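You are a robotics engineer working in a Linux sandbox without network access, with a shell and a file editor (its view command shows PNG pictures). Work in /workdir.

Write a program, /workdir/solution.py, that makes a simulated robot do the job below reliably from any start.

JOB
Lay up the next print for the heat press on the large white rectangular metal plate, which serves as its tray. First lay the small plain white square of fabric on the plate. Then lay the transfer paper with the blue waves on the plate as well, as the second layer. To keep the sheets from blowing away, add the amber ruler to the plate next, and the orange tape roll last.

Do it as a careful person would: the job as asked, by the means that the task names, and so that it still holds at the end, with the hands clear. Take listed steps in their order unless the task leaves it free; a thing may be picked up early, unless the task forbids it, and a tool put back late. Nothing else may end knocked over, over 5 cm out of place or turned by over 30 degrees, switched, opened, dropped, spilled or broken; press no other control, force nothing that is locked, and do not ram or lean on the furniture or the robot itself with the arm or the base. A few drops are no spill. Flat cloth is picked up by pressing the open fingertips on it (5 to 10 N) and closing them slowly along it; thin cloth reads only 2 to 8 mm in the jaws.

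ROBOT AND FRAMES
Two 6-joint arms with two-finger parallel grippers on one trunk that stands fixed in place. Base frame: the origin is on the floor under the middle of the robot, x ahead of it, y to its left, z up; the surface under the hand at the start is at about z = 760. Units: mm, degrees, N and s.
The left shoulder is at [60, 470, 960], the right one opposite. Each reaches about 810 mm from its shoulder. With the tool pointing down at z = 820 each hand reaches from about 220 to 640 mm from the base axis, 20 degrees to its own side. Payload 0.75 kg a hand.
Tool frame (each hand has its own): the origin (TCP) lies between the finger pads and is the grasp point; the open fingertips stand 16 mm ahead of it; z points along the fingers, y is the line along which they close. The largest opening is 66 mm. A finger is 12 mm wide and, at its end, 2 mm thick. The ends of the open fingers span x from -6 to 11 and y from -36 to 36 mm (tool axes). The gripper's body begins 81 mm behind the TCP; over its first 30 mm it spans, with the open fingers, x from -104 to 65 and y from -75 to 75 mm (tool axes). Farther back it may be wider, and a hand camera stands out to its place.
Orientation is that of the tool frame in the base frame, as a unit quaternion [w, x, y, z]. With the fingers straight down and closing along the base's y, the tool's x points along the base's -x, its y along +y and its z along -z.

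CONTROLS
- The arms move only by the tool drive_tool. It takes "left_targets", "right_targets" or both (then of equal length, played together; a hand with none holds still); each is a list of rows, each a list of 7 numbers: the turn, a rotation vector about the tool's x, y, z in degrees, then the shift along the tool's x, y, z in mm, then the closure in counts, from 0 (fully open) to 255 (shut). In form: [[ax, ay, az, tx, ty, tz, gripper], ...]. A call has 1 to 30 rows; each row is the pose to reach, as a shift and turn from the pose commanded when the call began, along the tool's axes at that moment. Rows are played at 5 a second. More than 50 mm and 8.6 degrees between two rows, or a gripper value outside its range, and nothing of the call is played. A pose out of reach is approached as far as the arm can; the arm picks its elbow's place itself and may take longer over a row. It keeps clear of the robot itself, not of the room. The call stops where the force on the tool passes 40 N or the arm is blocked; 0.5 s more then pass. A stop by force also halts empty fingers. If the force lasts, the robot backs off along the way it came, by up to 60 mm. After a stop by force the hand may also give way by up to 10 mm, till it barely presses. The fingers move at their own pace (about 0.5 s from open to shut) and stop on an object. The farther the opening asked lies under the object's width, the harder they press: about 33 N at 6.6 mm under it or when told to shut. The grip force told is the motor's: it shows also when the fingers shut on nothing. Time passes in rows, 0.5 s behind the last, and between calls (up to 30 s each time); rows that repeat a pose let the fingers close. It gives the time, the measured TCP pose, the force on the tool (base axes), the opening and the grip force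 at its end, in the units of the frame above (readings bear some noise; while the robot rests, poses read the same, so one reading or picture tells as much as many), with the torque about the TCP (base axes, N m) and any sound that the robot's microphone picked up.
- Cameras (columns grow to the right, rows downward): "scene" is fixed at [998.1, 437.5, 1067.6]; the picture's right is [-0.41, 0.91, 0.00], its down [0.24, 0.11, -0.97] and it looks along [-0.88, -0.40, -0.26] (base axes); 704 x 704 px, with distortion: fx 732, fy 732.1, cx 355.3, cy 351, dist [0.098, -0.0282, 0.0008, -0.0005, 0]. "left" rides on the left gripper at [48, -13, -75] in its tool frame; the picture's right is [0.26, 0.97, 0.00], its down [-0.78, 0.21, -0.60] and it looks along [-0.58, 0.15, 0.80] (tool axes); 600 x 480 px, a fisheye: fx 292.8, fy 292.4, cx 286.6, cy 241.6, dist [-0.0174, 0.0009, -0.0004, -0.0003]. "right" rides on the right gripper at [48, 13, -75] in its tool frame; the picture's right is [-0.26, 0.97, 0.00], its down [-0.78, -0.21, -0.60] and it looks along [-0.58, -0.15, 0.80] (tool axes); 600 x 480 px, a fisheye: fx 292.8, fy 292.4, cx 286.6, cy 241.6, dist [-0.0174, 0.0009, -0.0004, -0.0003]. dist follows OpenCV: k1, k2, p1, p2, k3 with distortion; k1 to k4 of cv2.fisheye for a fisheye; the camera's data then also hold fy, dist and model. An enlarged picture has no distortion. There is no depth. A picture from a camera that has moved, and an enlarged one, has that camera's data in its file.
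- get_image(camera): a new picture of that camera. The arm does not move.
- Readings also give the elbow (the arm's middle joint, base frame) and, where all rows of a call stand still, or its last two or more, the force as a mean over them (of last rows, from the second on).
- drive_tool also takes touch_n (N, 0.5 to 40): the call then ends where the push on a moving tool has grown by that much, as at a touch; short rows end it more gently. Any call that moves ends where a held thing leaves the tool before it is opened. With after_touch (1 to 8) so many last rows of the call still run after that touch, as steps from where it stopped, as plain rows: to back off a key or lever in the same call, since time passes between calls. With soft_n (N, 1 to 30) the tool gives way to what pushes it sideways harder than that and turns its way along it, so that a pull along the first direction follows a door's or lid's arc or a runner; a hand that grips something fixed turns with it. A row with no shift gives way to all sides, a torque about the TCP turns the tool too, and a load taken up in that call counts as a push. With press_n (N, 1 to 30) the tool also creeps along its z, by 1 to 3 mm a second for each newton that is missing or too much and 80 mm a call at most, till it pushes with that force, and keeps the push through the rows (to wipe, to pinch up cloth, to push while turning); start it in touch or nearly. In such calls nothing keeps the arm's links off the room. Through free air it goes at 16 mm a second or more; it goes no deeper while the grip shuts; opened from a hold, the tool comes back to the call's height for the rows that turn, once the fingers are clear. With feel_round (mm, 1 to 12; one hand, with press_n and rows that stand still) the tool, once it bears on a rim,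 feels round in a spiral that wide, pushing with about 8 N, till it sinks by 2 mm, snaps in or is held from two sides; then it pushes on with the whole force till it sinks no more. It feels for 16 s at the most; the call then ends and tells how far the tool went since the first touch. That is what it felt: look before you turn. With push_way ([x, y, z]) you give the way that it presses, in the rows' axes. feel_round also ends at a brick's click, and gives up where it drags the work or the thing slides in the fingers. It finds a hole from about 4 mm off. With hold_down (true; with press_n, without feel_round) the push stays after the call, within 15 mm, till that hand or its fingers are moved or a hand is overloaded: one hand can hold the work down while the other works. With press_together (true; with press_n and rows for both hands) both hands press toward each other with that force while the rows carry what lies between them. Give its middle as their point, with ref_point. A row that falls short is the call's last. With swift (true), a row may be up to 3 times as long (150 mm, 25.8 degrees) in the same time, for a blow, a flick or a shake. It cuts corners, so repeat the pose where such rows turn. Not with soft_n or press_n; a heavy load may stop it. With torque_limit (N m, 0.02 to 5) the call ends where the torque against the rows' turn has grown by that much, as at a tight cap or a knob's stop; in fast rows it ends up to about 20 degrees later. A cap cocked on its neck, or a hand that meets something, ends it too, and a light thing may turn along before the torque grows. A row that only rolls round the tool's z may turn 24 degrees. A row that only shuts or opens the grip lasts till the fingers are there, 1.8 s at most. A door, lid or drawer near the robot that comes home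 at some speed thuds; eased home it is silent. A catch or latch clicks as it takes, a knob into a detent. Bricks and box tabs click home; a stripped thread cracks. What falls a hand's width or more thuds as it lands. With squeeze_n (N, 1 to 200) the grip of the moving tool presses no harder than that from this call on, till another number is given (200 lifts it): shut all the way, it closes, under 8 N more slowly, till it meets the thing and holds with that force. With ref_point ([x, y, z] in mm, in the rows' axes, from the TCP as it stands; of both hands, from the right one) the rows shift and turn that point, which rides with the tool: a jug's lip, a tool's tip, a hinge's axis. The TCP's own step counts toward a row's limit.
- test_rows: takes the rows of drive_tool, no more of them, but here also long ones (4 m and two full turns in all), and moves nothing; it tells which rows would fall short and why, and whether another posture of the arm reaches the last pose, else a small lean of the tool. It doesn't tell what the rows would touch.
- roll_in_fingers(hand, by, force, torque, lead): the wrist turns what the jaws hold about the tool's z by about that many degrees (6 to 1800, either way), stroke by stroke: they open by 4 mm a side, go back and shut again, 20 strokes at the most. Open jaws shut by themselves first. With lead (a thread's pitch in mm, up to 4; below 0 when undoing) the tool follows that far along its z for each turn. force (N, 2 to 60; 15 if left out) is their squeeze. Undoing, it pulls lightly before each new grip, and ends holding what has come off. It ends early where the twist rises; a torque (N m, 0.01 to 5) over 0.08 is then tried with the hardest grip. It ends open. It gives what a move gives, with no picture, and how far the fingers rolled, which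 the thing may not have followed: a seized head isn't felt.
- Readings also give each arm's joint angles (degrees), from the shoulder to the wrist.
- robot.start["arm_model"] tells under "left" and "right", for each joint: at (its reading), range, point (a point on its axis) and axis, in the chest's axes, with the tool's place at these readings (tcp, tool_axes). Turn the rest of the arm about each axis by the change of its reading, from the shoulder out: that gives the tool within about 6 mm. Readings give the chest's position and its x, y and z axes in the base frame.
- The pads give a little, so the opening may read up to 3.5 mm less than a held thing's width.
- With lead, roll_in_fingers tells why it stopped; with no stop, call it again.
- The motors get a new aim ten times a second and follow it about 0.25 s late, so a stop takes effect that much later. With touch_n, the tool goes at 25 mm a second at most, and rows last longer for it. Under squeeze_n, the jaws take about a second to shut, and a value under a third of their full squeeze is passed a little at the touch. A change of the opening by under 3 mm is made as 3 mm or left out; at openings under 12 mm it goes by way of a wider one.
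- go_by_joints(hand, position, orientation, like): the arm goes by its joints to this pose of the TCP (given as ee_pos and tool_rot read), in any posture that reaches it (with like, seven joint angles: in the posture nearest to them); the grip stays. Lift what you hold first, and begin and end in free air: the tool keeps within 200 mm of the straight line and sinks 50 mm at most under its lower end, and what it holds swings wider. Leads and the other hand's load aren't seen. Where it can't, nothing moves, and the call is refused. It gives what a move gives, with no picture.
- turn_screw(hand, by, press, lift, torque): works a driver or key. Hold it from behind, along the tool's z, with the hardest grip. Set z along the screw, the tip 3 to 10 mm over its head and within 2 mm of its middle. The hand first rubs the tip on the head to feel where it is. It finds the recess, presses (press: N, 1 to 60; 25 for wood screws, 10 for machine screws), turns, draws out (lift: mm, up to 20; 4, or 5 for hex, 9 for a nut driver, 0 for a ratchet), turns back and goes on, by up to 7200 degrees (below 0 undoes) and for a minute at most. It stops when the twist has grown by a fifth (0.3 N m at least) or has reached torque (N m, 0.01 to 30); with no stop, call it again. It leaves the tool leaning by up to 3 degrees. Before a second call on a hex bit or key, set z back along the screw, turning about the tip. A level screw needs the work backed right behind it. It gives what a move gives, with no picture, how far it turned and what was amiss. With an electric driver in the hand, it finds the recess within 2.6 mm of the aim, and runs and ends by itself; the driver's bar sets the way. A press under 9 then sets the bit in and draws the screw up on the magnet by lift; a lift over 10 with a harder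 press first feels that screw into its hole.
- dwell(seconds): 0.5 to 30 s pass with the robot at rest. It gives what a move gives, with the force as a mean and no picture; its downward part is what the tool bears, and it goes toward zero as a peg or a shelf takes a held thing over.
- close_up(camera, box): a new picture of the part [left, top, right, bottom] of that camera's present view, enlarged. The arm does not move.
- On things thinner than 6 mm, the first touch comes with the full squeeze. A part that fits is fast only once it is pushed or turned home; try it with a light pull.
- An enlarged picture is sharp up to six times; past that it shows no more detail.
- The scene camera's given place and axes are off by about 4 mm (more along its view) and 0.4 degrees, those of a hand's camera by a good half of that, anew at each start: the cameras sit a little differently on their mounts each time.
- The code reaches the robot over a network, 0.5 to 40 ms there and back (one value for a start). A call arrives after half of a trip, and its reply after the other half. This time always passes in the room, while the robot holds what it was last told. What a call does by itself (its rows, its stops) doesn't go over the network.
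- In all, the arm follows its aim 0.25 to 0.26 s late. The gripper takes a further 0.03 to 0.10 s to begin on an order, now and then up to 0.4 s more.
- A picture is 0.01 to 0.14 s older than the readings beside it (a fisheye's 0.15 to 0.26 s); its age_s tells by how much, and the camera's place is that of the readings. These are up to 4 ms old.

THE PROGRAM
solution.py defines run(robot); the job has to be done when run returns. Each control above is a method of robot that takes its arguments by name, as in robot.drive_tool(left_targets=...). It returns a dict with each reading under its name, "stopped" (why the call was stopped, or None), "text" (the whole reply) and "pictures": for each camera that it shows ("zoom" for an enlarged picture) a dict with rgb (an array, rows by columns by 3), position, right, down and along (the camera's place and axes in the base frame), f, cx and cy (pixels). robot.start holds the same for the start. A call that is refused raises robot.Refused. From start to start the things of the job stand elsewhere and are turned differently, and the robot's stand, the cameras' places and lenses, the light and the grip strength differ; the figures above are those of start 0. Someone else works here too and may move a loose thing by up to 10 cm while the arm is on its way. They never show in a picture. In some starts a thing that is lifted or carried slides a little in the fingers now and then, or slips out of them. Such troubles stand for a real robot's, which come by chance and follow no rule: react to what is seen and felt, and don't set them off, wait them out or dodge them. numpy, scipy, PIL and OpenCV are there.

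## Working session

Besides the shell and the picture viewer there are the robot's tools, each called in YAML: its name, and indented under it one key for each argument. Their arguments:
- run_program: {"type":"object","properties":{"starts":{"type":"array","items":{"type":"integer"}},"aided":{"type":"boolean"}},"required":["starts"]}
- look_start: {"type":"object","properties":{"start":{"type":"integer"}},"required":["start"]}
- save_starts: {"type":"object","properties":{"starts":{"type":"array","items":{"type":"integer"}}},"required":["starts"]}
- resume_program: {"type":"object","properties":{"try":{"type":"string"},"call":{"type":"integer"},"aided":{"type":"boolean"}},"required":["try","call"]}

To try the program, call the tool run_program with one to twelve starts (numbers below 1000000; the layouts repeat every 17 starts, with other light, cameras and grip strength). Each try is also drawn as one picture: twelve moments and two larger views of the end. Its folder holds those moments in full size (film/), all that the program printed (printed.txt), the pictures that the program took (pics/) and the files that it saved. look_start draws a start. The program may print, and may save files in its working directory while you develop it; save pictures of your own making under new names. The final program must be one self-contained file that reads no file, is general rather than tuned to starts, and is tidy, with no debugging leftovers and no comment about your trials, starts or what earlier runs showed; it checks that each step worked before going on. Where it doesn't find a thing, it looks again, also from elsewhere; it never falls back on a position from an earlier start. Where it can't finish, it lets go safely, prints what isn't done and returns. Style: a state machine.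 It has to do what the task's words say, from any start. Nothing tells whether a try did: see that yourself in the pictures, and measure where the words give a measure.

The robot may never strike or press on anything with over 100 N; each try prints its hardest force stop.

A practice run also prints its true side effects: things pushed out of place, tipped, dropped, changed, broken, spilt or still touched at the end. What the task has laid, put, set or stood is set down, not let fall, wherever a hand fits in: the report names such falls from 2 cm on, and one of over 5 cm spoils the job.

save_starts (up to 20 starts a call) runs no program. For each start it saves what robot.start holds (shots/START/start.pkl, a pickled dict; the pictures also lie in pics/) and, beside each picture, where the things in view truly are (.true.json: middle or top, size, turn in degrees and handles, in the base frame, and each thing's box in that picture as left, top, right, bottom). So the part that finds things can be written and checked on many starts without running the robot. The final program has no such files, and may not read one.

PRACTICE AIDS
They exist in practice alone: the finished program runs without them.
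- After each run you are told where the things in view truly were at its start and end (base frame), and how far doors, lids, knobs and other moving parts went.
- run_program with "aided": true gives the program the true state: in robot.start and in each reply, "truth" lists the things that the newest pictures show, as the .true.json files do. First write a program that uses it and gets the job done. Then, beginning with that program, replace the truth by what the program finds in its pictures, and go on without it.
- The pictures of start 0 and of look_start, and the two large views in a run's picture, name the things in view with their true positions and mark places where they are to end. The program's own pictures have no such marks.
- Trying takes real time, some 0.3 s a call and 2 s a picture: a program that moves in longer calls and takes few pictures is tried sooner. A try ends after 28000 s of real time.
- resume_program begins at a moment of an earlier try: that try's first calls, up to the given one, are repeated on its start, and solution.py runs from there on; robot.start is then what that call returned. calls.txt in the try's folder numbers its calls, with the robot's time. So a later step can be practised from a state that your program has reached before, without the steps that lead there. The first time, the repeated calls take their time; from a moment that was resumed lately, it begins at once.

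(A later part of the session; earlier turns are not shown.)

View /workdir/runs/010_start3/film.png

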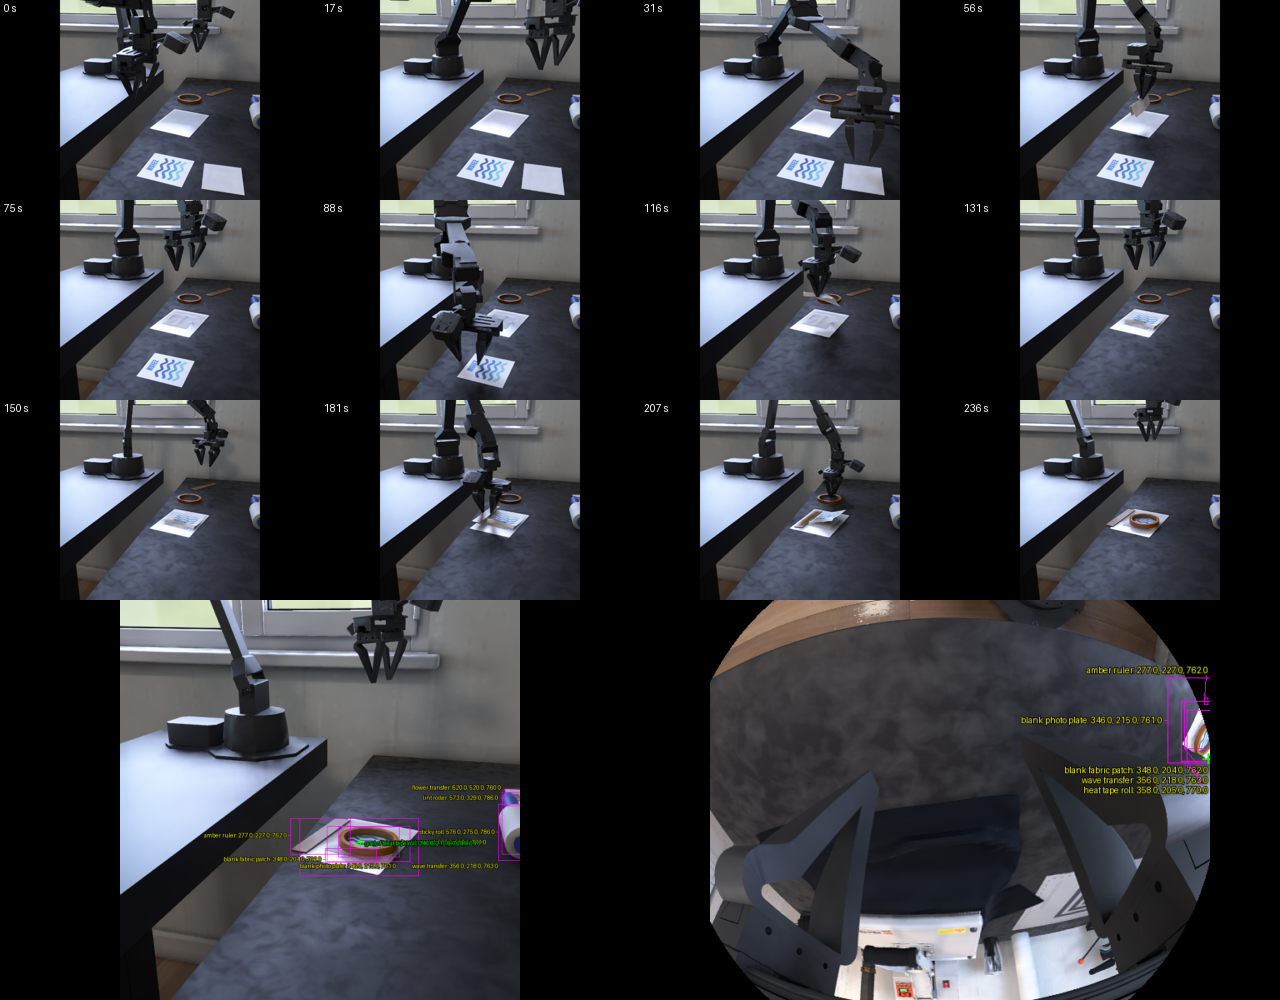

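```bash
cd /workdir; for s in 3 2 4; do echo == $s; grep -E "press|ease|STOP| T |APPROACH [a-z]|END|RECOVER" runs/010_start$s/out.txt | cut -c1-150 | grep -v "'roll'"; done
```

```text
== 3
 12 FIND -> APPROACH fabric square left grip [0.0, 0.0] y180 o28 lean 30/20 berth [0.0, 0.0, 0.0] tw -42/-70
 20    press [8.0] {} (503.2 -49.7 h2.6 y-85.4 l31.5 r0.98) w 28.1 ff 0.3 F [-18.8, 19.5, 12.1]
 21       T fab at 496 -54 y-86 onplate -236 -199 y15 open 1.00 top 1 cz [1, 1, 1, 1]
 25    press [8.0, 0.0] {} (501.9 -53.2 h2.5 y-85.5 l32.2 r0.05) w 1.8 ff 33.1 F [-13.3, 13.7, 12.1]
 26    ease [] {} (505.2 -55.4 h11.2 y-86.0 l32.3 r1.04) w 1.7 ff 33.2 F [-20.1, 19.2, 3.0]
 29       T fab at 344 219 y-108 onplate 3 3 y-7 open 0.28 top 88 cz [50, 30, 30, 49]
 32    press [2.0] {} (351.8 218.3 h5.5 y-101.4 l19.9 r0.38) w 1.7 ff 32.9 F [-3.2, 3.4, 7.6]
 33    press [2.0, 28.0] {'rows': 6} (351.9 217.6 h3.8 y-101.2 l20.1 r0.36) w 27.9 ff 0.1 F [-7.4, 4.6, 7.9]
 34    ease [] {} (352.5 217.0 h4.2 y-101.7 l19.8 r0.68) w 28.0 ff 0.0 F [-4.8, 4.2, -1.1]
 37       T fab at 344 216 y-102 onplate 1 3 y-1 open 1.00 top 7 cz [2, 2, 2, 2]
 37 FIND -> APPROACH wave transfer left grip [-42.0, 0.0] y270 o44 lean 0/0 berth [0.0, 0.0, 0.0] tw -33/32
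 48    press [8.0] {} (336.6 -36.4 h-0.8 y-95.7 l0.4 r1.07) w 44.0 ff 0.0 F [-5.4, 8.8, 12.1]
 53    press [8.0, 0.0] {} (340.6 -36.0 h-1.1 y-95.7 l1.0 r1.01) w 3.5 ff 3.8 F [3.3, -2.2, 12.3]
 54    ease [] {} (339.0 -38.9 h-0.8 y-95.6 l1.7 r0.80) w 1.4 ff 32.8 F [11.5, -20.3, -3.2]
 57       T wav at 348 217 y-15 onplate 2 -1 y-4 open 0.83 top 101 cz [89, 97, 46, 63]
 60    press [2.0] {} (351.0 195.4 h2.2 y-11.1 l0.4 r-0.17) w 1.5 ff 32.8 F [-7.8, 7.6, 6.9]
 61    ease [17.5] {} (353.3 193.5 h3.2 y-10.9 l0.8 r-0.37) w 17.5 ff 0.1 F [-5.5, 5.4, -0.6]
 64       T wav at 356 225 y-12 onplate 12 -7 y-1 open 1.00 top 15 cz [4, 4, 4, 5]
 64 FIND -> APPROACH ruler left grip [0.0, 0.0] y0 o48 lean 0/0 berth [0.0, 47.0, 180.0] tw 43/-56
 68       T rul at 392 601 y-124 onplate 388 28 y-23 z [0, 3] tilt 0
 69       T rul at 365 626 y-124 onplate 407 60 y-23 z [0, 3] tilt 0
 72 FIND -> APPROACH ruler left grip [0.0, 0.0] y0 o48 lean 0/0 berth [0.0, 47.0, 180.0] tw 29/-56
 80    press [2.0] {} (371.5 628.3 h-0.4 y56.3 l0.5 r-0.13) w 47.7 ff 0.1 F [0.5, 0.7, 7.4]
 81    press [2.0, 0.0] {'rows': 4} (371.8 627.9 h-0.4 y56.5 l0.4 r-0.23) w 26.7 ff 32.7 F [-0.5, 1.5, 6.6]
 82    ease [] {} (371.8 628.3 h0.0 y56.5 l0.3 r-0.03) w 26.7 ff 32.5 F [-2.9, -1.7, -2.8]
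 86       T rul at 301 226 y78 onplate 2 46 y-1 z [21, 27] tilt 1
 92    press [2.0] {} (309.5 223.2 h2.4 y-101.1 l0.4 r0.34) w 26.7 ff 32.3 F [-6.0, 6.3, 9.3]
 93    ease [42.7] {} (312.7 220.9 h3.5 y-101.2 l0.5 r0.84) w 42.8 ff 0.1 F [-4.7, 5.3, -0.8]
 96       T rul at 306 221 y78 onplate -2 40 y-1 z [1, 7] tilt 5
 96 FIND -> APPROACH tape roll left grip [7.0, 41.0] y-10 o32 lean 0/0 berth [0.0, -18.0, 260.0] tw -8/2
104    press [2.0] {} (346.1 464.1 h-0.5 y-9.6 l0.2 r0.01) w 31.6 ff 0.0 F [0.5, 0.3, 8.4]
105    press [2.0, 0.0] {'rows': 4} (345.7 462.7 h-0.4 y-9.5 l0.1 r-0.11) w 7.1 ff 33.2 F [-3.2, -2.7, 7.9]
106    ease [] {} (346.0 462.8 h-0.3 y-9.6 l0.1 r0.22) w 7.1 ff 32.9 F [-3.5, 0.4, 0.0]
109       T tap at 366 216 y-67 onplate 5 -19 y34 z [27, 40] tilt 0
112    press [2.0] {} (391.3 245.3 h2.3 y-31.3 l0.3 r-0.07) w 7.1 ff 33.2 F [2.9, -1.1, 9.3]
113    ease [23.1] {} (391.3 245.5 h2.4 y-31.3 l0.3 r-0.07) w 23.1 ff 0.1 F [0.7, 0.3, -0.4]
116       T tap at 358 205 y-64 onplate -8 -14 y37 z [2, 19] tilt 2
117 END pla at 346 215 y79 onplate 0 0 y0 z [0, 1] tilt 0
117 END fab at 348 204 y-106 onplate -10 -4 y-5 open 1.00 top 3 cz [2, 2, 2, 2]
117 END wav at 356 218 y-11 onplate 5 -9 y-0 open 1.00 top 8 cz [2, 1, 1, 1]
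117 END rul at 277 227 y78 onplate -1 70 y-1 z [0, 5] tilt 177
117 END tap at 358 205 y-64 onplate -8 -14 y37 z [2, 19] tilt 2
== 2
 10 FIND -> APPROACH fabric square right grip [0.0, 0.0] y270 o28 lean 15/40 berth [0.0, 0.0, 180.0] tw -40/50
 21    press [8.0] {} (502.5 -86.5 h-0.7 y3.8 l16.1 r0.24) w 28.0 ff 0.3 F [-15.7, -15.0, 11.9]
 26    press [8.0, 0.0] {} (505.5 -85.0 h-4.0 y3.7 l16.6 r-0.04) w 2.1 ff 24.5 F [-11.0, -12.0, 12.2]
 27    ease [] {} (508.3 -84.1 h-3.6 y3.7 l17.0 r0.52) w 1.8 ff 23.7 F [13.3, 15.2, -4.5]
 30       T fab at 526 62 y-14 onplate 14 12 y-14 open 0.31 top 96 cz [35, 34, 55, 55]
 33    STOP stopped in row 3 (right hand): the force on the tool passed its limit at 40 N (the readings are from after the
 35    press [2.0] {} (516.6 42.7 h-3.4 y-269.8 l39.4 r0.78) w 1.8 ff 24.5 F [-9.7, -9.0, 6.6]
 36    press [2.0, 28.0] {'rows': 6} (516.7 45.3 h-3.2 y-269.9 l40.0 r0.65) w 28.3 ff 0.0 F [-6.3, -6.6, 5.8]
 37    ease [] {} (520.4 48.4 h10.2 y-269.9 l40.5 r0.22) w 28.3 ff 0.0 F [-3.7, -3.6, 1.8]
 38    STOP stopped in row 4 (right hand): the force on the tool passed its limit at 40 N (the readings are from after the
 40    STOP stopped in row 4 (right hand): the force on the tool passed its limit at 40 N (the readings are from after the
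 41       T fab at 514 52 y22 onplate 2 2 y22 open 0.93 top 14 cz [2, 7, 2, 2]
 41 FIND -> APPROACH wave transfer left grip [0.0, 42.0] y180 o44 lean 15/15 berth [0.0, 0.0, 90.0] tw -33/-50
 42    STOP stopped in row 4 (right hand): the force on the tool passed its limit at 40 N (the readings are from after the
 53    press [8.0] {} (339.1 -97.5 h-4.7 y-95.5 l15.5 r1.12) w 43.8 ff 0.1 F [-9.3, 19.9, 12.3]
 58    press [8.0, 0.0] {} (340.9 -99.9 h-4.6 y-95.4 l16.3 r0.44) w 1.4 ff 33.7 F [-5.7, 12.3, 10.9]
 59    ease [] {} (341.3 -100.7 h-4.8 y-95.5 l16.6 r0.65) w 1.4 ff 32.9 F [16.4, -27.1, -1.4]
 62       T wav at 395 -76 y-94 onplate -117 -126 y-4 open 0.80 top 110 cz [101, 99, 70, 57]
 78    press [2.0] {} (412.4 -51.3 h126.2 y-93.5 l20.0 r3.05) w 1.4 ff 33.1 F [12.8, -16.7, 0.9]
 79    ease [17.4] {} (413.2 -53.7 h140.1 y-93.2 l21.1 r4.12) w 17.5 ff 0.1 F [21.2, -25.7, 2.0]
 83       T wav at 469 -37 y-77 onplate -43 -87 y13 open 1.00 top 13 cz [4, 0, 0, 3]
 83 FIND -> APPROACH ruler left grip [0.0, 0.0] y180 o48 lean 5/5 berth [0.0, 47.0, 180.0] tw -66/40
 92    press [2.0] {} (592.9 217.3 h-3.6 y-90.2 l5.0 r0.54) w 48.3 ff 1.7 F [-16.2, 9.1, 7.0]
 93    press [2.0, 0.0] {'rows': 4} (592.5 216.8 h-3.7 y-90.1 l4.9 r0.45) w 26.9 ff 32.4 F [-5.8, 3.8, 7.4]
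 94    ease [] {} (594.2 215.8 h-3.4 y-90.1 l5.1 r0.86) w 26.9 ff 32.7 F [0.9, -0.9, -1.0]
 98       T rul at 514 96 y0 onplate 2 46 y0 z [30, 34] tilt 0
101    press [2.0] {} (520.0 93.3 h-1.0 y-0.2 l4.6 r-0.05) w 26.9 ff 33.4 F [-9.7, 7.5, 7.2]
102    ease [42.9] {} (520.4 92.5 h-1.0 y-0.2 l5.2 r-0.51) w 42.7 ff 0.0 F [22.3, -17.9, -1.4]
105       T rul at 510 95 y0 onplate -2 45 y0 z [1, 6] tilt 2
105 FIND -> APPROACH tape roll left grip [-21.0, -36.0] y330 o32 lean 10/10 berth [0.0, -16.0, 300.0] tw 9/-46
114    press [2.0] {} (482.0 138.2 h-2.6 y-28.9 l10.7 r-0.33) w 31.8 ff 0.3 F [-10.6, 7.1, 8.1]
115    press [2.0, 0.0] {'rows': 4} (484.8 138.0 h-2.7 y-28.5 l10.9 r-0.32) w 8.8 ff 5.5 F [-6.7, 6.4, 7.9]
116    ease [] {} (487.2 135.2 h-0.5 y-28.7 l11.5 r-0.49) w 8.8 ff 5.4 F [-8.7, 6.4, -0.9]
119       T tap at 510 37 y-26 onplate -2 -13 y-26 z [26, 41] tilt 1
125    press [2.0] {} (479.5 30.7 h-0.3 y-90.4 l10.4 r0.28) w 8.8 ff 4.9 F [-7.2, 8.9, 7.0]
126    ease [24.8] {} (480.4 29.7 h-0.3 y-90.2 l10.6 r0.60) w 24.8 ff 0.1 F [12.7, -11.0, -0.8]
129       T tap at 512 36 y-27 onplate 0 -14 y-27 z [3, 15] tilt 0
130 END pla at 512 50 y0 onplate 0 0 y0 z [0, 1] tilt 0
130 END fab at 502 42 y20 onplate -10 -8 y20 open 1.00 top 4 cz [2, 2, 2, 2]
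130 END wav at 467 -41 y-76 onplate -45 -91 y14 open 1.00 top 13 cz [4, 0, 0, 3]
130 END rul at 511 96 y-2 onplate -1 46 y-2 z [1, 6] tilt 177
130 END tap at 512 36 y-27 onplate 0 -14 y-27 z [3, 15] tilt 0
== 4
  3 FIND -> APPROACH fabric square right grip [0.0, 0.0] y270 o28 lean 0/0 berth [0.0, 0.0, 180.0] tw -36/61
 14    press [8.0] {} (442.8 -137.1 h-1.0 y4.2 l0.7 r0.37) w 28.2 ff 0.2 F [-0.1, -1.6, 12.1]
 19    press [8.0, 0.0] {} (442.2 -136.9 h-1.9 y4.2 l1.0 r-0.05) w 1.8 ff 32.5 F [-5.8, -5.5, 11.9]
 20    ease [] {} (444.2 -135.0 h0.4 y4.2 l1.1 r0.06) w 1.8 ff 32.8 F [-7.7, -8.1, -2.0]
 24       T fab at 337 19 y47 onplate 2 -1 y15 open 0.29 top 83 cz [41, 39, 42, 38]
 27    press [2.0] {} (338.0 21.0 h0.4 y-238.1 l-0.2 r-0.04) w 1.8 ff 32.8 F [-0.2, 0.5, 7.8]
 28    press [2.0, 28.0] {'rows': 6} (338.4 19.9 h0.7 y-238.1 l-0.4 r0.16) w 28.2 ff 0.1 F [-11.9, -18.8, 6.8]
 29    ease [] {} (339.0 21.8 h0.7 y-238.2 l0.0 r-0.28) w 28.2 ff 0.1 F [11.1, 21.1, 1.0]
 32       T fab at 347 23 y47 onplate -9 1 y16 open 0.81 top 19 cz [2, 2, 2, 9]
 32 FIND -> APPROACH wave transfer right grip [-42.0, 0.0] y90 o44 lean 0/0 berth [0.0, 0.0, 0.0] tw 28/60
 40    press [8.0] {} (280.7 -132.4 h-0.8 y85.6 l0.8 r-0.65) w 43.8 ff 0.0 F [0.3, 3.0, 12.4]
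 42    press [8.0, 0.0] {} (282.5 -133.8 h-1.0 y85.6 l0.8 r-0.90) w 1.5 ff 33.1 F [0.4, -2.0, 13.0]
 43    ease [] {} (281.8 -132.9 h-0.8 y85.6 l0.8 r-0.82) w 1.5 ff 33.0 F [0.8, -1.8, -1.6]
 46       T wav at 344 23 y-64 onplate -7 -1 y-5 open 0.82 top 99 cz [85, 94, 46, 54]
 49    press [2.0] {} (324.0 13.5 h1.8 y-237.8 l0.4 r-0.45) w 1.5 ff 33.1 F [0.5, 0.4, 7.7]
 50    ease [17.5] {} (323.8 13.2 h2.7 y-237.8 l0.4 r-0.19) w 17.4 ff 0.1 F [4.0, 8.1, -0.7]
 53       T wav at 353 29 y-60 onplate -17 -2 y-1 open 1.00 top 21 cz [11, 14, 1, 1]
 53 FIND -> APPROACH ruler left grip [0.0, 0.0] y0 o48 lean 0/0 berth [0.0, 47.0, 180.0] tw 62/-89
 64    press [2.0] {} (416.1 235.7 h-3.6 y29.3 l-0.1 r-0.15) w 48.3 ff 0.7 F [-6.1, 3.9, 7.3]
 65    press [2.0, 0.0] {'rows': 4} (417.2 236.0 h-3.5 y29.6 l0.1 r-0.31) w 27.0 ff 32.7 F [-8.0, 6.1, 6.9]
 66    ease [] {} (418.5 234.8 h-3.2 y29.7 l0.4 r-0.73) w 26.7 ff 32.4 F [1.1, -0.6, -2.1]
 70       T rul at 314 59 y32 onplate 1 -47 y1 z [27, 32] tilt 1
 76    press [2.0] {} (316.2 59.0 h-1.0 y-147.9 l0.2 r0.68) w 26.7 ff 32.3 F [-0.3, 1.0, 9.6]
 77    ease [42.7] {} (316.4 58.9 h-0.7 y-147.9 l0.1 r0.71) w 42.9 ff 0.0 F [-0.1, 0.1, 0.5]
 81       T rul at 316 58 y31 onplate -0 -45 y0 z [1, 7] tilt 5
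 81 FIND -> APPROACH tape roll left grip [21.0, 36.0] y-30 o32 lean 0/0 berth [0.0, -16.0, 300.0] tw 9/-4
 89    press [2.0] {} (270.1 308.1 h-2.0 y-28.2 l-0.1 r0.26) w 31.8 ff 0.2 F [0.6, -0.7, 15.1]
 90    press [2.0, 0.0] {'rows': 4} (269.5 307.5 h-2.2 y-28.0 l-0.0 r0.04) w 6.6 ff 33.0 F [-0.9, -2.7, 8.7]
 91    ease [] {} (270.3 307.5 h-2.0 y-28.1 l-0.2 r0.12) w 6.6 ff 32.9 F [-6.7, 5.7, -2.1]
 94       T tap at 347 9 y-2 onplate -2 13 y-33 z [25, 39] tilt 1
100    press [2.0] {} (386.0 26.9 h0.6 y-58.2 l0.8 r0.28) w 6.6 ff 32.8 F [-2.1, 3.4, 8.5]
101    ease [22.6] {} (386.7 25.5 h1.9 y-58.2 l1.0 r0.14) w 22.8 ff 0.1 F [-9.2, 12.8, -2.3]
104       T tap at 349 5 y-3 onplate -1 17 y-34 z [3, 17] tilt 1
105 END pla at 339 19 y211 onplate 0 0 y0 z [0, 1] tilt 0
105 END fab at 357 16 y49 onplate -14 12 y18 open 0.86 top 6 cz [2, 2, 2, 3]
105 END wav at 361 24 y-53 onplate -21 6 y6 open 1.00 top 8 cz [1, 1, 1, 1]
105 END rul at 319 58 y30 onplate -3 -44 y-1 z [1, 6] tilt 4
105 END tap at 349 5 y-3 onplate -1 17 y-34 z [3, 17] tilt 1
```

```bash
cd /workdir && ls && wc -l src/*.py dev/*.py && cat src/10_base.py src/20_arm.py
```

```text
dev
pics
runs
shots
solution.py
src
start0
  151 src/10_base.py
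  208 src/20_arm.py
  287 src/30_vision.py
   95 src/40_table.py
  153 src/50_plan.py
  211 src/60_job.py
   14 dev/an1.py
   37 dev/an2.py
   21 dev/an3.py
   11 dev/an4.py
   20 dev/an5.py
   29 dev/an6.py
   10 dev/cams.py
   19 dev/e1.py
   16 dev/e2.py
   22 dev/e3.py
   19 dev/e4.py
   33 dev/e5.py
   27 dev/e6.py
   27 dev/e7.py
   64 dev/fit0.py
   33 dev/geo.py
   12 dev/mont.py
   13 dev/plot.py
   21 dev/stat.py
   13 dev/summ.py
   14 dev/tops.py
   32 dev/tv.py
   67 dev/wrap.py
   73 dev/xlib.py
   10 dev/zm.py
 1762 total
import math
from collections import Counter
from dataclasses import dataclass, replace
from enum import Enum, auto

import cv2
import numpy as np
from scipy.ndimage import map_coordinates

TABLE_Z = 760.0
TIP = 16.0                      # fingertips ahead of the TCP
FULL_OPEN = 66.0
UP = np.array([0.0, 0.0, 1.0])


# ---------------------------------------------------------------- geometry

def turn(rotvec_deg):
    return cv2.Rodrigues(np.radians(np.asarray(rotvec_deg, float)))[0]


def rotvec(matrix):
    return np.degrees(cv2.Rodrigues(np.ascontiguousarray(matrix))[0].ravel())


def from_quaternion(quaternion):
    w, x, y, z = np.asarray(quaternion, float) / np.linalg.norm(quaternion)
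    return np.array([[1 - 2 * (y * y + z * z), 2 * (x * y - w * z), 2 * (x * z + w * y)],
                     [2 * (x * y + w * z), 1 - 2 * (x * x + z * z), 2 * (y * z - w * x)],
                     [2 * (x * z - w * y), 2 * (y * z + w * x), 1 - 2 * (x * x + y * y)]])


def nearest_rotation(matrix):
    u, _, v = np.linalg.svd(matrix)
    return u @ v


def heading(degrees):
    return np.array([math.cos(math.radians(degrees)), math.sin(math.radians(degrees))])


def bearing(vector):
    return math.degrees(math.atan2(vector[1], vector[0]))


def wrap(degrees, period=360.0):
    return (degrees + period / 2) % period - period / 2


def spin(points, degrees):
    c, s = heading(degrees)
    return np.asarray(points, float) @ np.array([[c, s], [-s, c]])


@dataclass(frozen=True)
class Pose:
    """Where the fingertips are, and how the hand stands over them.

    With all angles zero the fingers point down and close along the base's y.
    `yaw` turns the hand about the vertical, `lean` tips the fingers forward
    about their closing line, and `roll` raises the finger on the tool's +y side.
    """
    x: float
    y: float
    height: float               # of the fingertips' lowest corner over the table
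    yaw: float
    lean: float = 0.0
    roll: float = 0.0

    @property
    def xy(self):
        return np.array([self.x, self.y])

    @property
    def axes(self):
        return (turn([0, 0, self.yaw]) @ turn([self.roll, 0, 0]) @ turn([0, -self.lean, 0])
                @ np.diag([-1.0, 1.0, -1.0]))

    @property
    def tcp(self):
        corner = 6.0 * abs(math.sin(math.radians(self.lean)))
        return np.array([self.x, self.y, TABLE_Z + self.height + corner]) - TIP * self.axes[:, 2]

    @staticmethod
    def of(tcp, axes):
        yaw = bearing(axes[:, 1]) - 90.0
        roll = math.degrees(math.asin(axes[2, 1]))
        local = turn([-roll, 0, 0]) @ turn([0, 0, -yaw]) @ axes
        lean = math.degrees(math.atan2(-local[2, 0], -local[0, 0]))
        tip = tcp + TIP * axes[:, 2]
        corner = 6.0 * abs(math.sin(math.radians(lean)))
        return Pose(tip[0], tip[1], tip[2] - TABLE_Z - corner, yaw, lean, roll)

    def at(self, height):
        return replace(self, height=height)

    def backed(self, height):
        """The pose from which the fingers, going along their own line, come to this spot of the table."""
        return self.at(height).shifted(-height * math.tan(math.radians(self.lean)) * heading(self.yaw))

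    def shifted(self, shift):
        return replace(self, x=self.x + shift[0], y=self.y + shift[1])


class Belief:
    """A Kalman filter over named groups of unknowns: the robot's errors and the things' places."""

    def __init__(self):
        self.mean, self.covariance = np.zeros(0), np.zeros((0, 0))
        self.slices = {}

    def __getitem__(self, key):
        return self.mean[self.slices[key]]

    def reset(self, key, sigmas, mean=0.0):
        if key not in self.slices:
            self.slices[key] = slice(len(self.mean), len(self.mean) + len(sigmas))
            self.mean = np.pad(self.mean, (0, len(sigmas)))
            self.covariance = np.pad(self.covariance, (0, len(sigmas)))
        self.fade(key, sigmas, 0.0)
        self.mean[self.slices[key]] = mean

    def fade(self, key, sigmas, kept):
        """Keep only a share of what is known of a group; the rest is new noise."""
        part = self.slices[key]
        self.mean[part] *= kept
        self.covariance[part, :] *= kept
        self.covariance[:, part] *= kept
        self.loosen(key, np.asarray(sigmas) * math.sqrt(1.0 - kept ** 2))

    def loosen(self, key, sigmas):
        part = self.slices[key]
        self.covariance[part, part] += np.diag(np.square(sigmas))

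    def link(self, blocks):
        """The matrix that maps all unknowns to a few quantities, from its blocks for each group."""
        matrix = np.zeros((len(next(iter(blocks.values()))), len(self.mean)))
        for key, block in blocks.items():
            matrix[:, self.slices[key]] = block
        return matrix

    def spread(self, link):
        return link @ self.covariance @ link.T

    def update(self, link, change, covariance):
        """Take over a new estimate of the linked quantities."""
        before = self.spread(link)
        gain = np.linalg.solve(before, link @ self.covariance).T
        self.mean = self.mean + gain @ change
        self.covariance = self.covariance - gain @ (before - covariance) @ gain.T
        self.covariance = (self.covariance + self.covariance.T) / 2


# ---------------------------------------------------------------- arms

class Arm:
    """One arm: its kinematics, its learnt errors and closed-loop moves."""

    JOINTS = [0, 1, 3, 4, 5, 6]
    REACH = 598.0                                   # shoulder to wrist
    OFFSET_SIGMAS = [0.8, 0.6, 1.2, 2.2, 2.4, 2.4]  # true joint angles less their readings
    TRIM_SIGMAS = [1.0, 1.0, 0.7, 0.12, 0.12, 0.15]  # shift and turn that the offsets leave over

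    def __init__(self, robot, side, belief):
        self.robot, self.side, self.belief = robot, side, belief
        self.sign = 1.0 if side == "left" else -1.0
        self.reading = robot.start
        model = robot.start["arm_model"][side]
        chest = np.array(robot.start["chest position"], float)
        axis = np.array(model["axis"], float)[self.JOINTS]
        self.axis = axis / np.linalg.norm(axis, axis=1)[:, None]
        self.point = np.array(model["point"], float)[self.JOINTS] + chest
        self.rest = np.array(model["at"], float)[self.JOINTS]
        self.rest_tcp = np.array(model["tcp"], float) + chest
        self.rest_axes = nearest_rotation(np.array(model["tool_axes"], float).T)
        self.shoulder = self.point[1]
        self.hand_length = np.linalg.norm(self.rest_tcp - self.point[4])
        self.slack = np.zeros(6)                    # where each joint stands in its play, -1 to 1
        self.opening = FULL_OPEN                    # the opening asked of the fingers
        self.load = self.grip = None                # what they hold, and how
        belief.reset((side, "offsets"), self.OFFSET_SIGMAS)
        belief.reset((side, "trim"), self.TRIM_SIGMAS)

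    # -- kinematics

    def forward(self, angles):
        """The TCP, the tool's axes, and their shift and turn per degree of each joint."""
        rotation, shift = np.eye(3), np.zeros(3)
        axes, points = [], []
        for axis, point, angle in zip(self.axis, self.point, angles - self.rest):
            axes.append(rotation @ axis)
            points.append(rotation @ point + shift)
            step = turn(axis * angle)
            shift = shift + rotation @ (point - step @ point)
            rotation = rotation @ step
        tcp = rotation @ self.rest_tcp + shift
        axes = np.array(axes)
        jacobian = np.vstack([np.radians(np.cross(axes, tcp - np.array(points))).T, axes.T])
        return tcp, rotation @ self.rest_axes, jacobian

    def inverse(self, tcp, axes, angles):
        for _ in range(10):
            now, now_axes, jacobian = self.forward(angles)
            miss = np.r_[tcp - now, rotvec(axes @ now_axes.T)]
            if np.abs(miss).max() < 0.01:
                break
            step = np.linalg.solve(jacobian.T @ jacobian + 1e-3 * np.eye(6), jacobian.T @ miss)
            angles = angles + step / max(1.0, np.abs(step).max() / 10.0)
        return angles

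    def play(self, tcp):
        """How many degrees each joint stays behind its aim."""
        span = np.linalg.norm((tcp - self.shoulder)[:2])
        return np.array([0.15, 0.1 + 0.0019 * span, 0.4, 0.15, 0.2, 0.18])

    def wrist(self, pose):
        return pose.tcp - self.hand_length * pose.axes[:, 2]

    def stretch(self, pose):
        return np.linalg.norm(self.wrist(pose) - self.shoulder)

    def twist(self, pose):
        return wrap(pose.yaw - bearing(self.wrist(pose) - self.shoulder))

    def reaches(self, pose):
        span = np.linalg.norm((self.wrist(pose) - self.shoulder)[:2])
        return span > 200.0 and self.stretch(pose) <= self.REACH and abs(self.twist(pose)) < 140.0

    def between(self, start, end, share):
        """The pose part of the way along a move; the wrist runs straight, so it stays in reach."""
        def mix(a, b):
            return a + share * (b - a)
        wrist = mix(self.wrist(start), self.wrist(end))
        yaw = bearing(wrist - self.shoulder) + mix(self.twist(start), self.twist(end))
        pose = Pose(0.0, 0.0, mix(start.height, end.height), yaw,
                    mix(start.lean, end.lean), mix(start.roll, end.roll))
        return pose.shifted(wrist - self.wrist(pose))

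    # -- readings

    def read(self, name):
        return self.reading[f"{self.side}_{name}"]

    @property
    def angles(self):
        return np.array(self.read("joint angles"), float)[self.JOINTS]

    @property
    def true_angles(self):
        return self.angles + self.belief[self.side, "offsets"]

    @property
    def width(self):
        return self.read("width")

    def as_read(self):
        return np.array(self.read("ee_pos"), float), from_quaternion(self.read("tool_rot"))

    def tool(self):
        """The best estimate of the true TCP and tool axes."""
        tcp, axes = self.as_read()
        read_tcp, read_axes, _ = self.forward(self.angles)
        true_tcp, true_axes, _ = self.forward(self.true_angles)
        trim = self.belief[self.side, "trim"]
        return tcp + true_tcp - read_tcp + trim[:3], turn(trim[3:]) @ true_axes @ read_axes.T @ axes

    @property
    def pose(self):
        return Pose.of(*self.tool())

    # -- moves

    def drive(self, rows, **options):
        before = self.angles
        rows = [[float(value) for value in row] for row in rows]
        self.reading = self.robot.drive_tool(**{f"{self.side}_targets": rows}, **options)
        kept = math.exp(-np.abs(self.angles - before).sum() / 80.0)
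        self.belief.fade((self.side, "trim"), self.TRIM_SIGMAS, kept)
        return self.reading["stopped"]

    @staticmethod
    def counts(opening):
        return 255.0 * min(max(1.0 - opening / FULL_OPEN, 0.0), 1.0)

    def follow(self, poses, settle=2, **options):
        """Play a row for each pose, with every joint's play taken up. Returns why it stopped."""
        tcp, axes = self.tool()
        offsets = self.belief[self.side, "offsets"]
        angles, slack, rows = self.angles, self.slack, []
        model_tcp, model_axes, _ = self.forward(angles + offsets)
        origin, origin_axes, _ = self.forward(angles + self.play(tcp) * slack)
        for pose in poses:
            goal = self.inverse(model_tcp + pose.tcp - tcp, pose.axes @ axes.T @ model_axes,
                                angles + offsets) - offsets
            step = goal - angles
            slack = slack + (np.sign(step) - slack) * np.clip(np.abs(step) / 0.08 - 0.2, 0.0, 1.0)
            angles = goal
            aim, aim_axes, _ = self.forward(angles + self.play(pose.tcp) * slack)
            row = np.r_[rotvec(origin_axes.T @ aim_axes), origin_axes.T @ (aim - origin),
                        self.counts(self.opening)]
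            last = rows[-1] if rows else np.r_[np.zeros(6), row[6]]
            parts = math.ceil(max(np.linalg.norm((row - last)[:3]) / 8.0,
                                  np.linalg.norm((row - last)[3:6]) / 48.0, 0.1))
            rows += [last + (row - last) * k / parts for k in range(1, parts + 1)]
        stopped = self.drive((rows + [rows[-1]] * settle)[:30], **options)
        self.slack = np.clip(slack + (angles - self.angles) / self.play(tcp), -1.0, 1.0)
        if stopped or len(rows) > 30:
            self.slack = np.zeros(6)
        return stopped

    def move(self, goal, pace=30.0, within=None, **options):
        """Ease to a pose at up to `pace` mm a row; with `within` (mm, degrees), correct till that near."""
        corrections = 3 if within else 0
        for _ in range(8):
            start = self.pose
            sweep = max(abs(self.twist(goal) - self.twist(start)), abs(wrap(goal.yaw - start.yaw)))
            rows = max(np.linalg.norm(goal.tcp - start.tcp) / pace,
                       math.hypot(sweep, goal.lean - start.lean) / min(7.0, pace / 3.0))
            part = min(1.0, 14.0 / max(rows, 1.0))
            count = math.ceil(rows * part * math.pi / 2) + 1
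            shares = part * (1.0 - np.cos(np.pi * np.arange(1, count + 1) / count)) / 2
            stopped = self.follow([self.between(start, goal, share) for share in shares], **options)
            if stopped:
                return stopped
            if part < 1.0:
                continue
            if not corrections or self.near(goal, *within):
                break
            corrections -= 1
        return None

    def near(self, goal, distance, angle):
        pose = self.pose
        return (np.linalg.norm(pose.xy - goal.xy) <= distance
                and abs(pose.height - goal.height) <= 1.5 * distance
                and abs(pose.roll - goal.roll) <= angle and abs(wrap(pose.yaw - goal.yaw)) <= 4 * angle)

    # -- contact

    def press(self, force, opening=None, rows=8, roll=0.0):
        """Bear on what lies under the fingertips, while the fingers go to a new opening."""
        start = self.opening
        self.opening = start if opening is None else opening
        tilt = roll * self.tool()[1].T @ np.r_[heading(self.pose.yaw), 0.0]
        openings = np.r_[np.linspace(start, self.opening, rows + 1)[1:], self.opening, self.opening]
        stopped = self.drive([[*tilt, 0.0, 0.0, 0.0, self.counts(width)] for width in openings],
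                             press_n=force, ref_point=[0.0, 0.0, TIP])
        self.slack[1:3] = 0.0 if stopped else 1.0 + force / 8.0
        return stopped

    def ease(self, opening=None):
        """Take the push off the fingertips and leave them where they are, then set the opening."""
        tcp = self.tool()[0]
        origin, origin_axes, _ = self.forward(self.angles + self.play(tcp) * self.slack)
        aim, aim_axes, _ = self.forward(self.angles)
        row = np.r_[rotvec(origin_axes.T @ aim_axes), origin_axes.T @ (aim - origin)]
        before, self.opening = self.opening, self.opening if opening is None else opening
        self.slack = np.zeros(6)
        return self.drive([[*row, self.counts(width)] for width in [before] * 2 + [self.opening] * 4])
```

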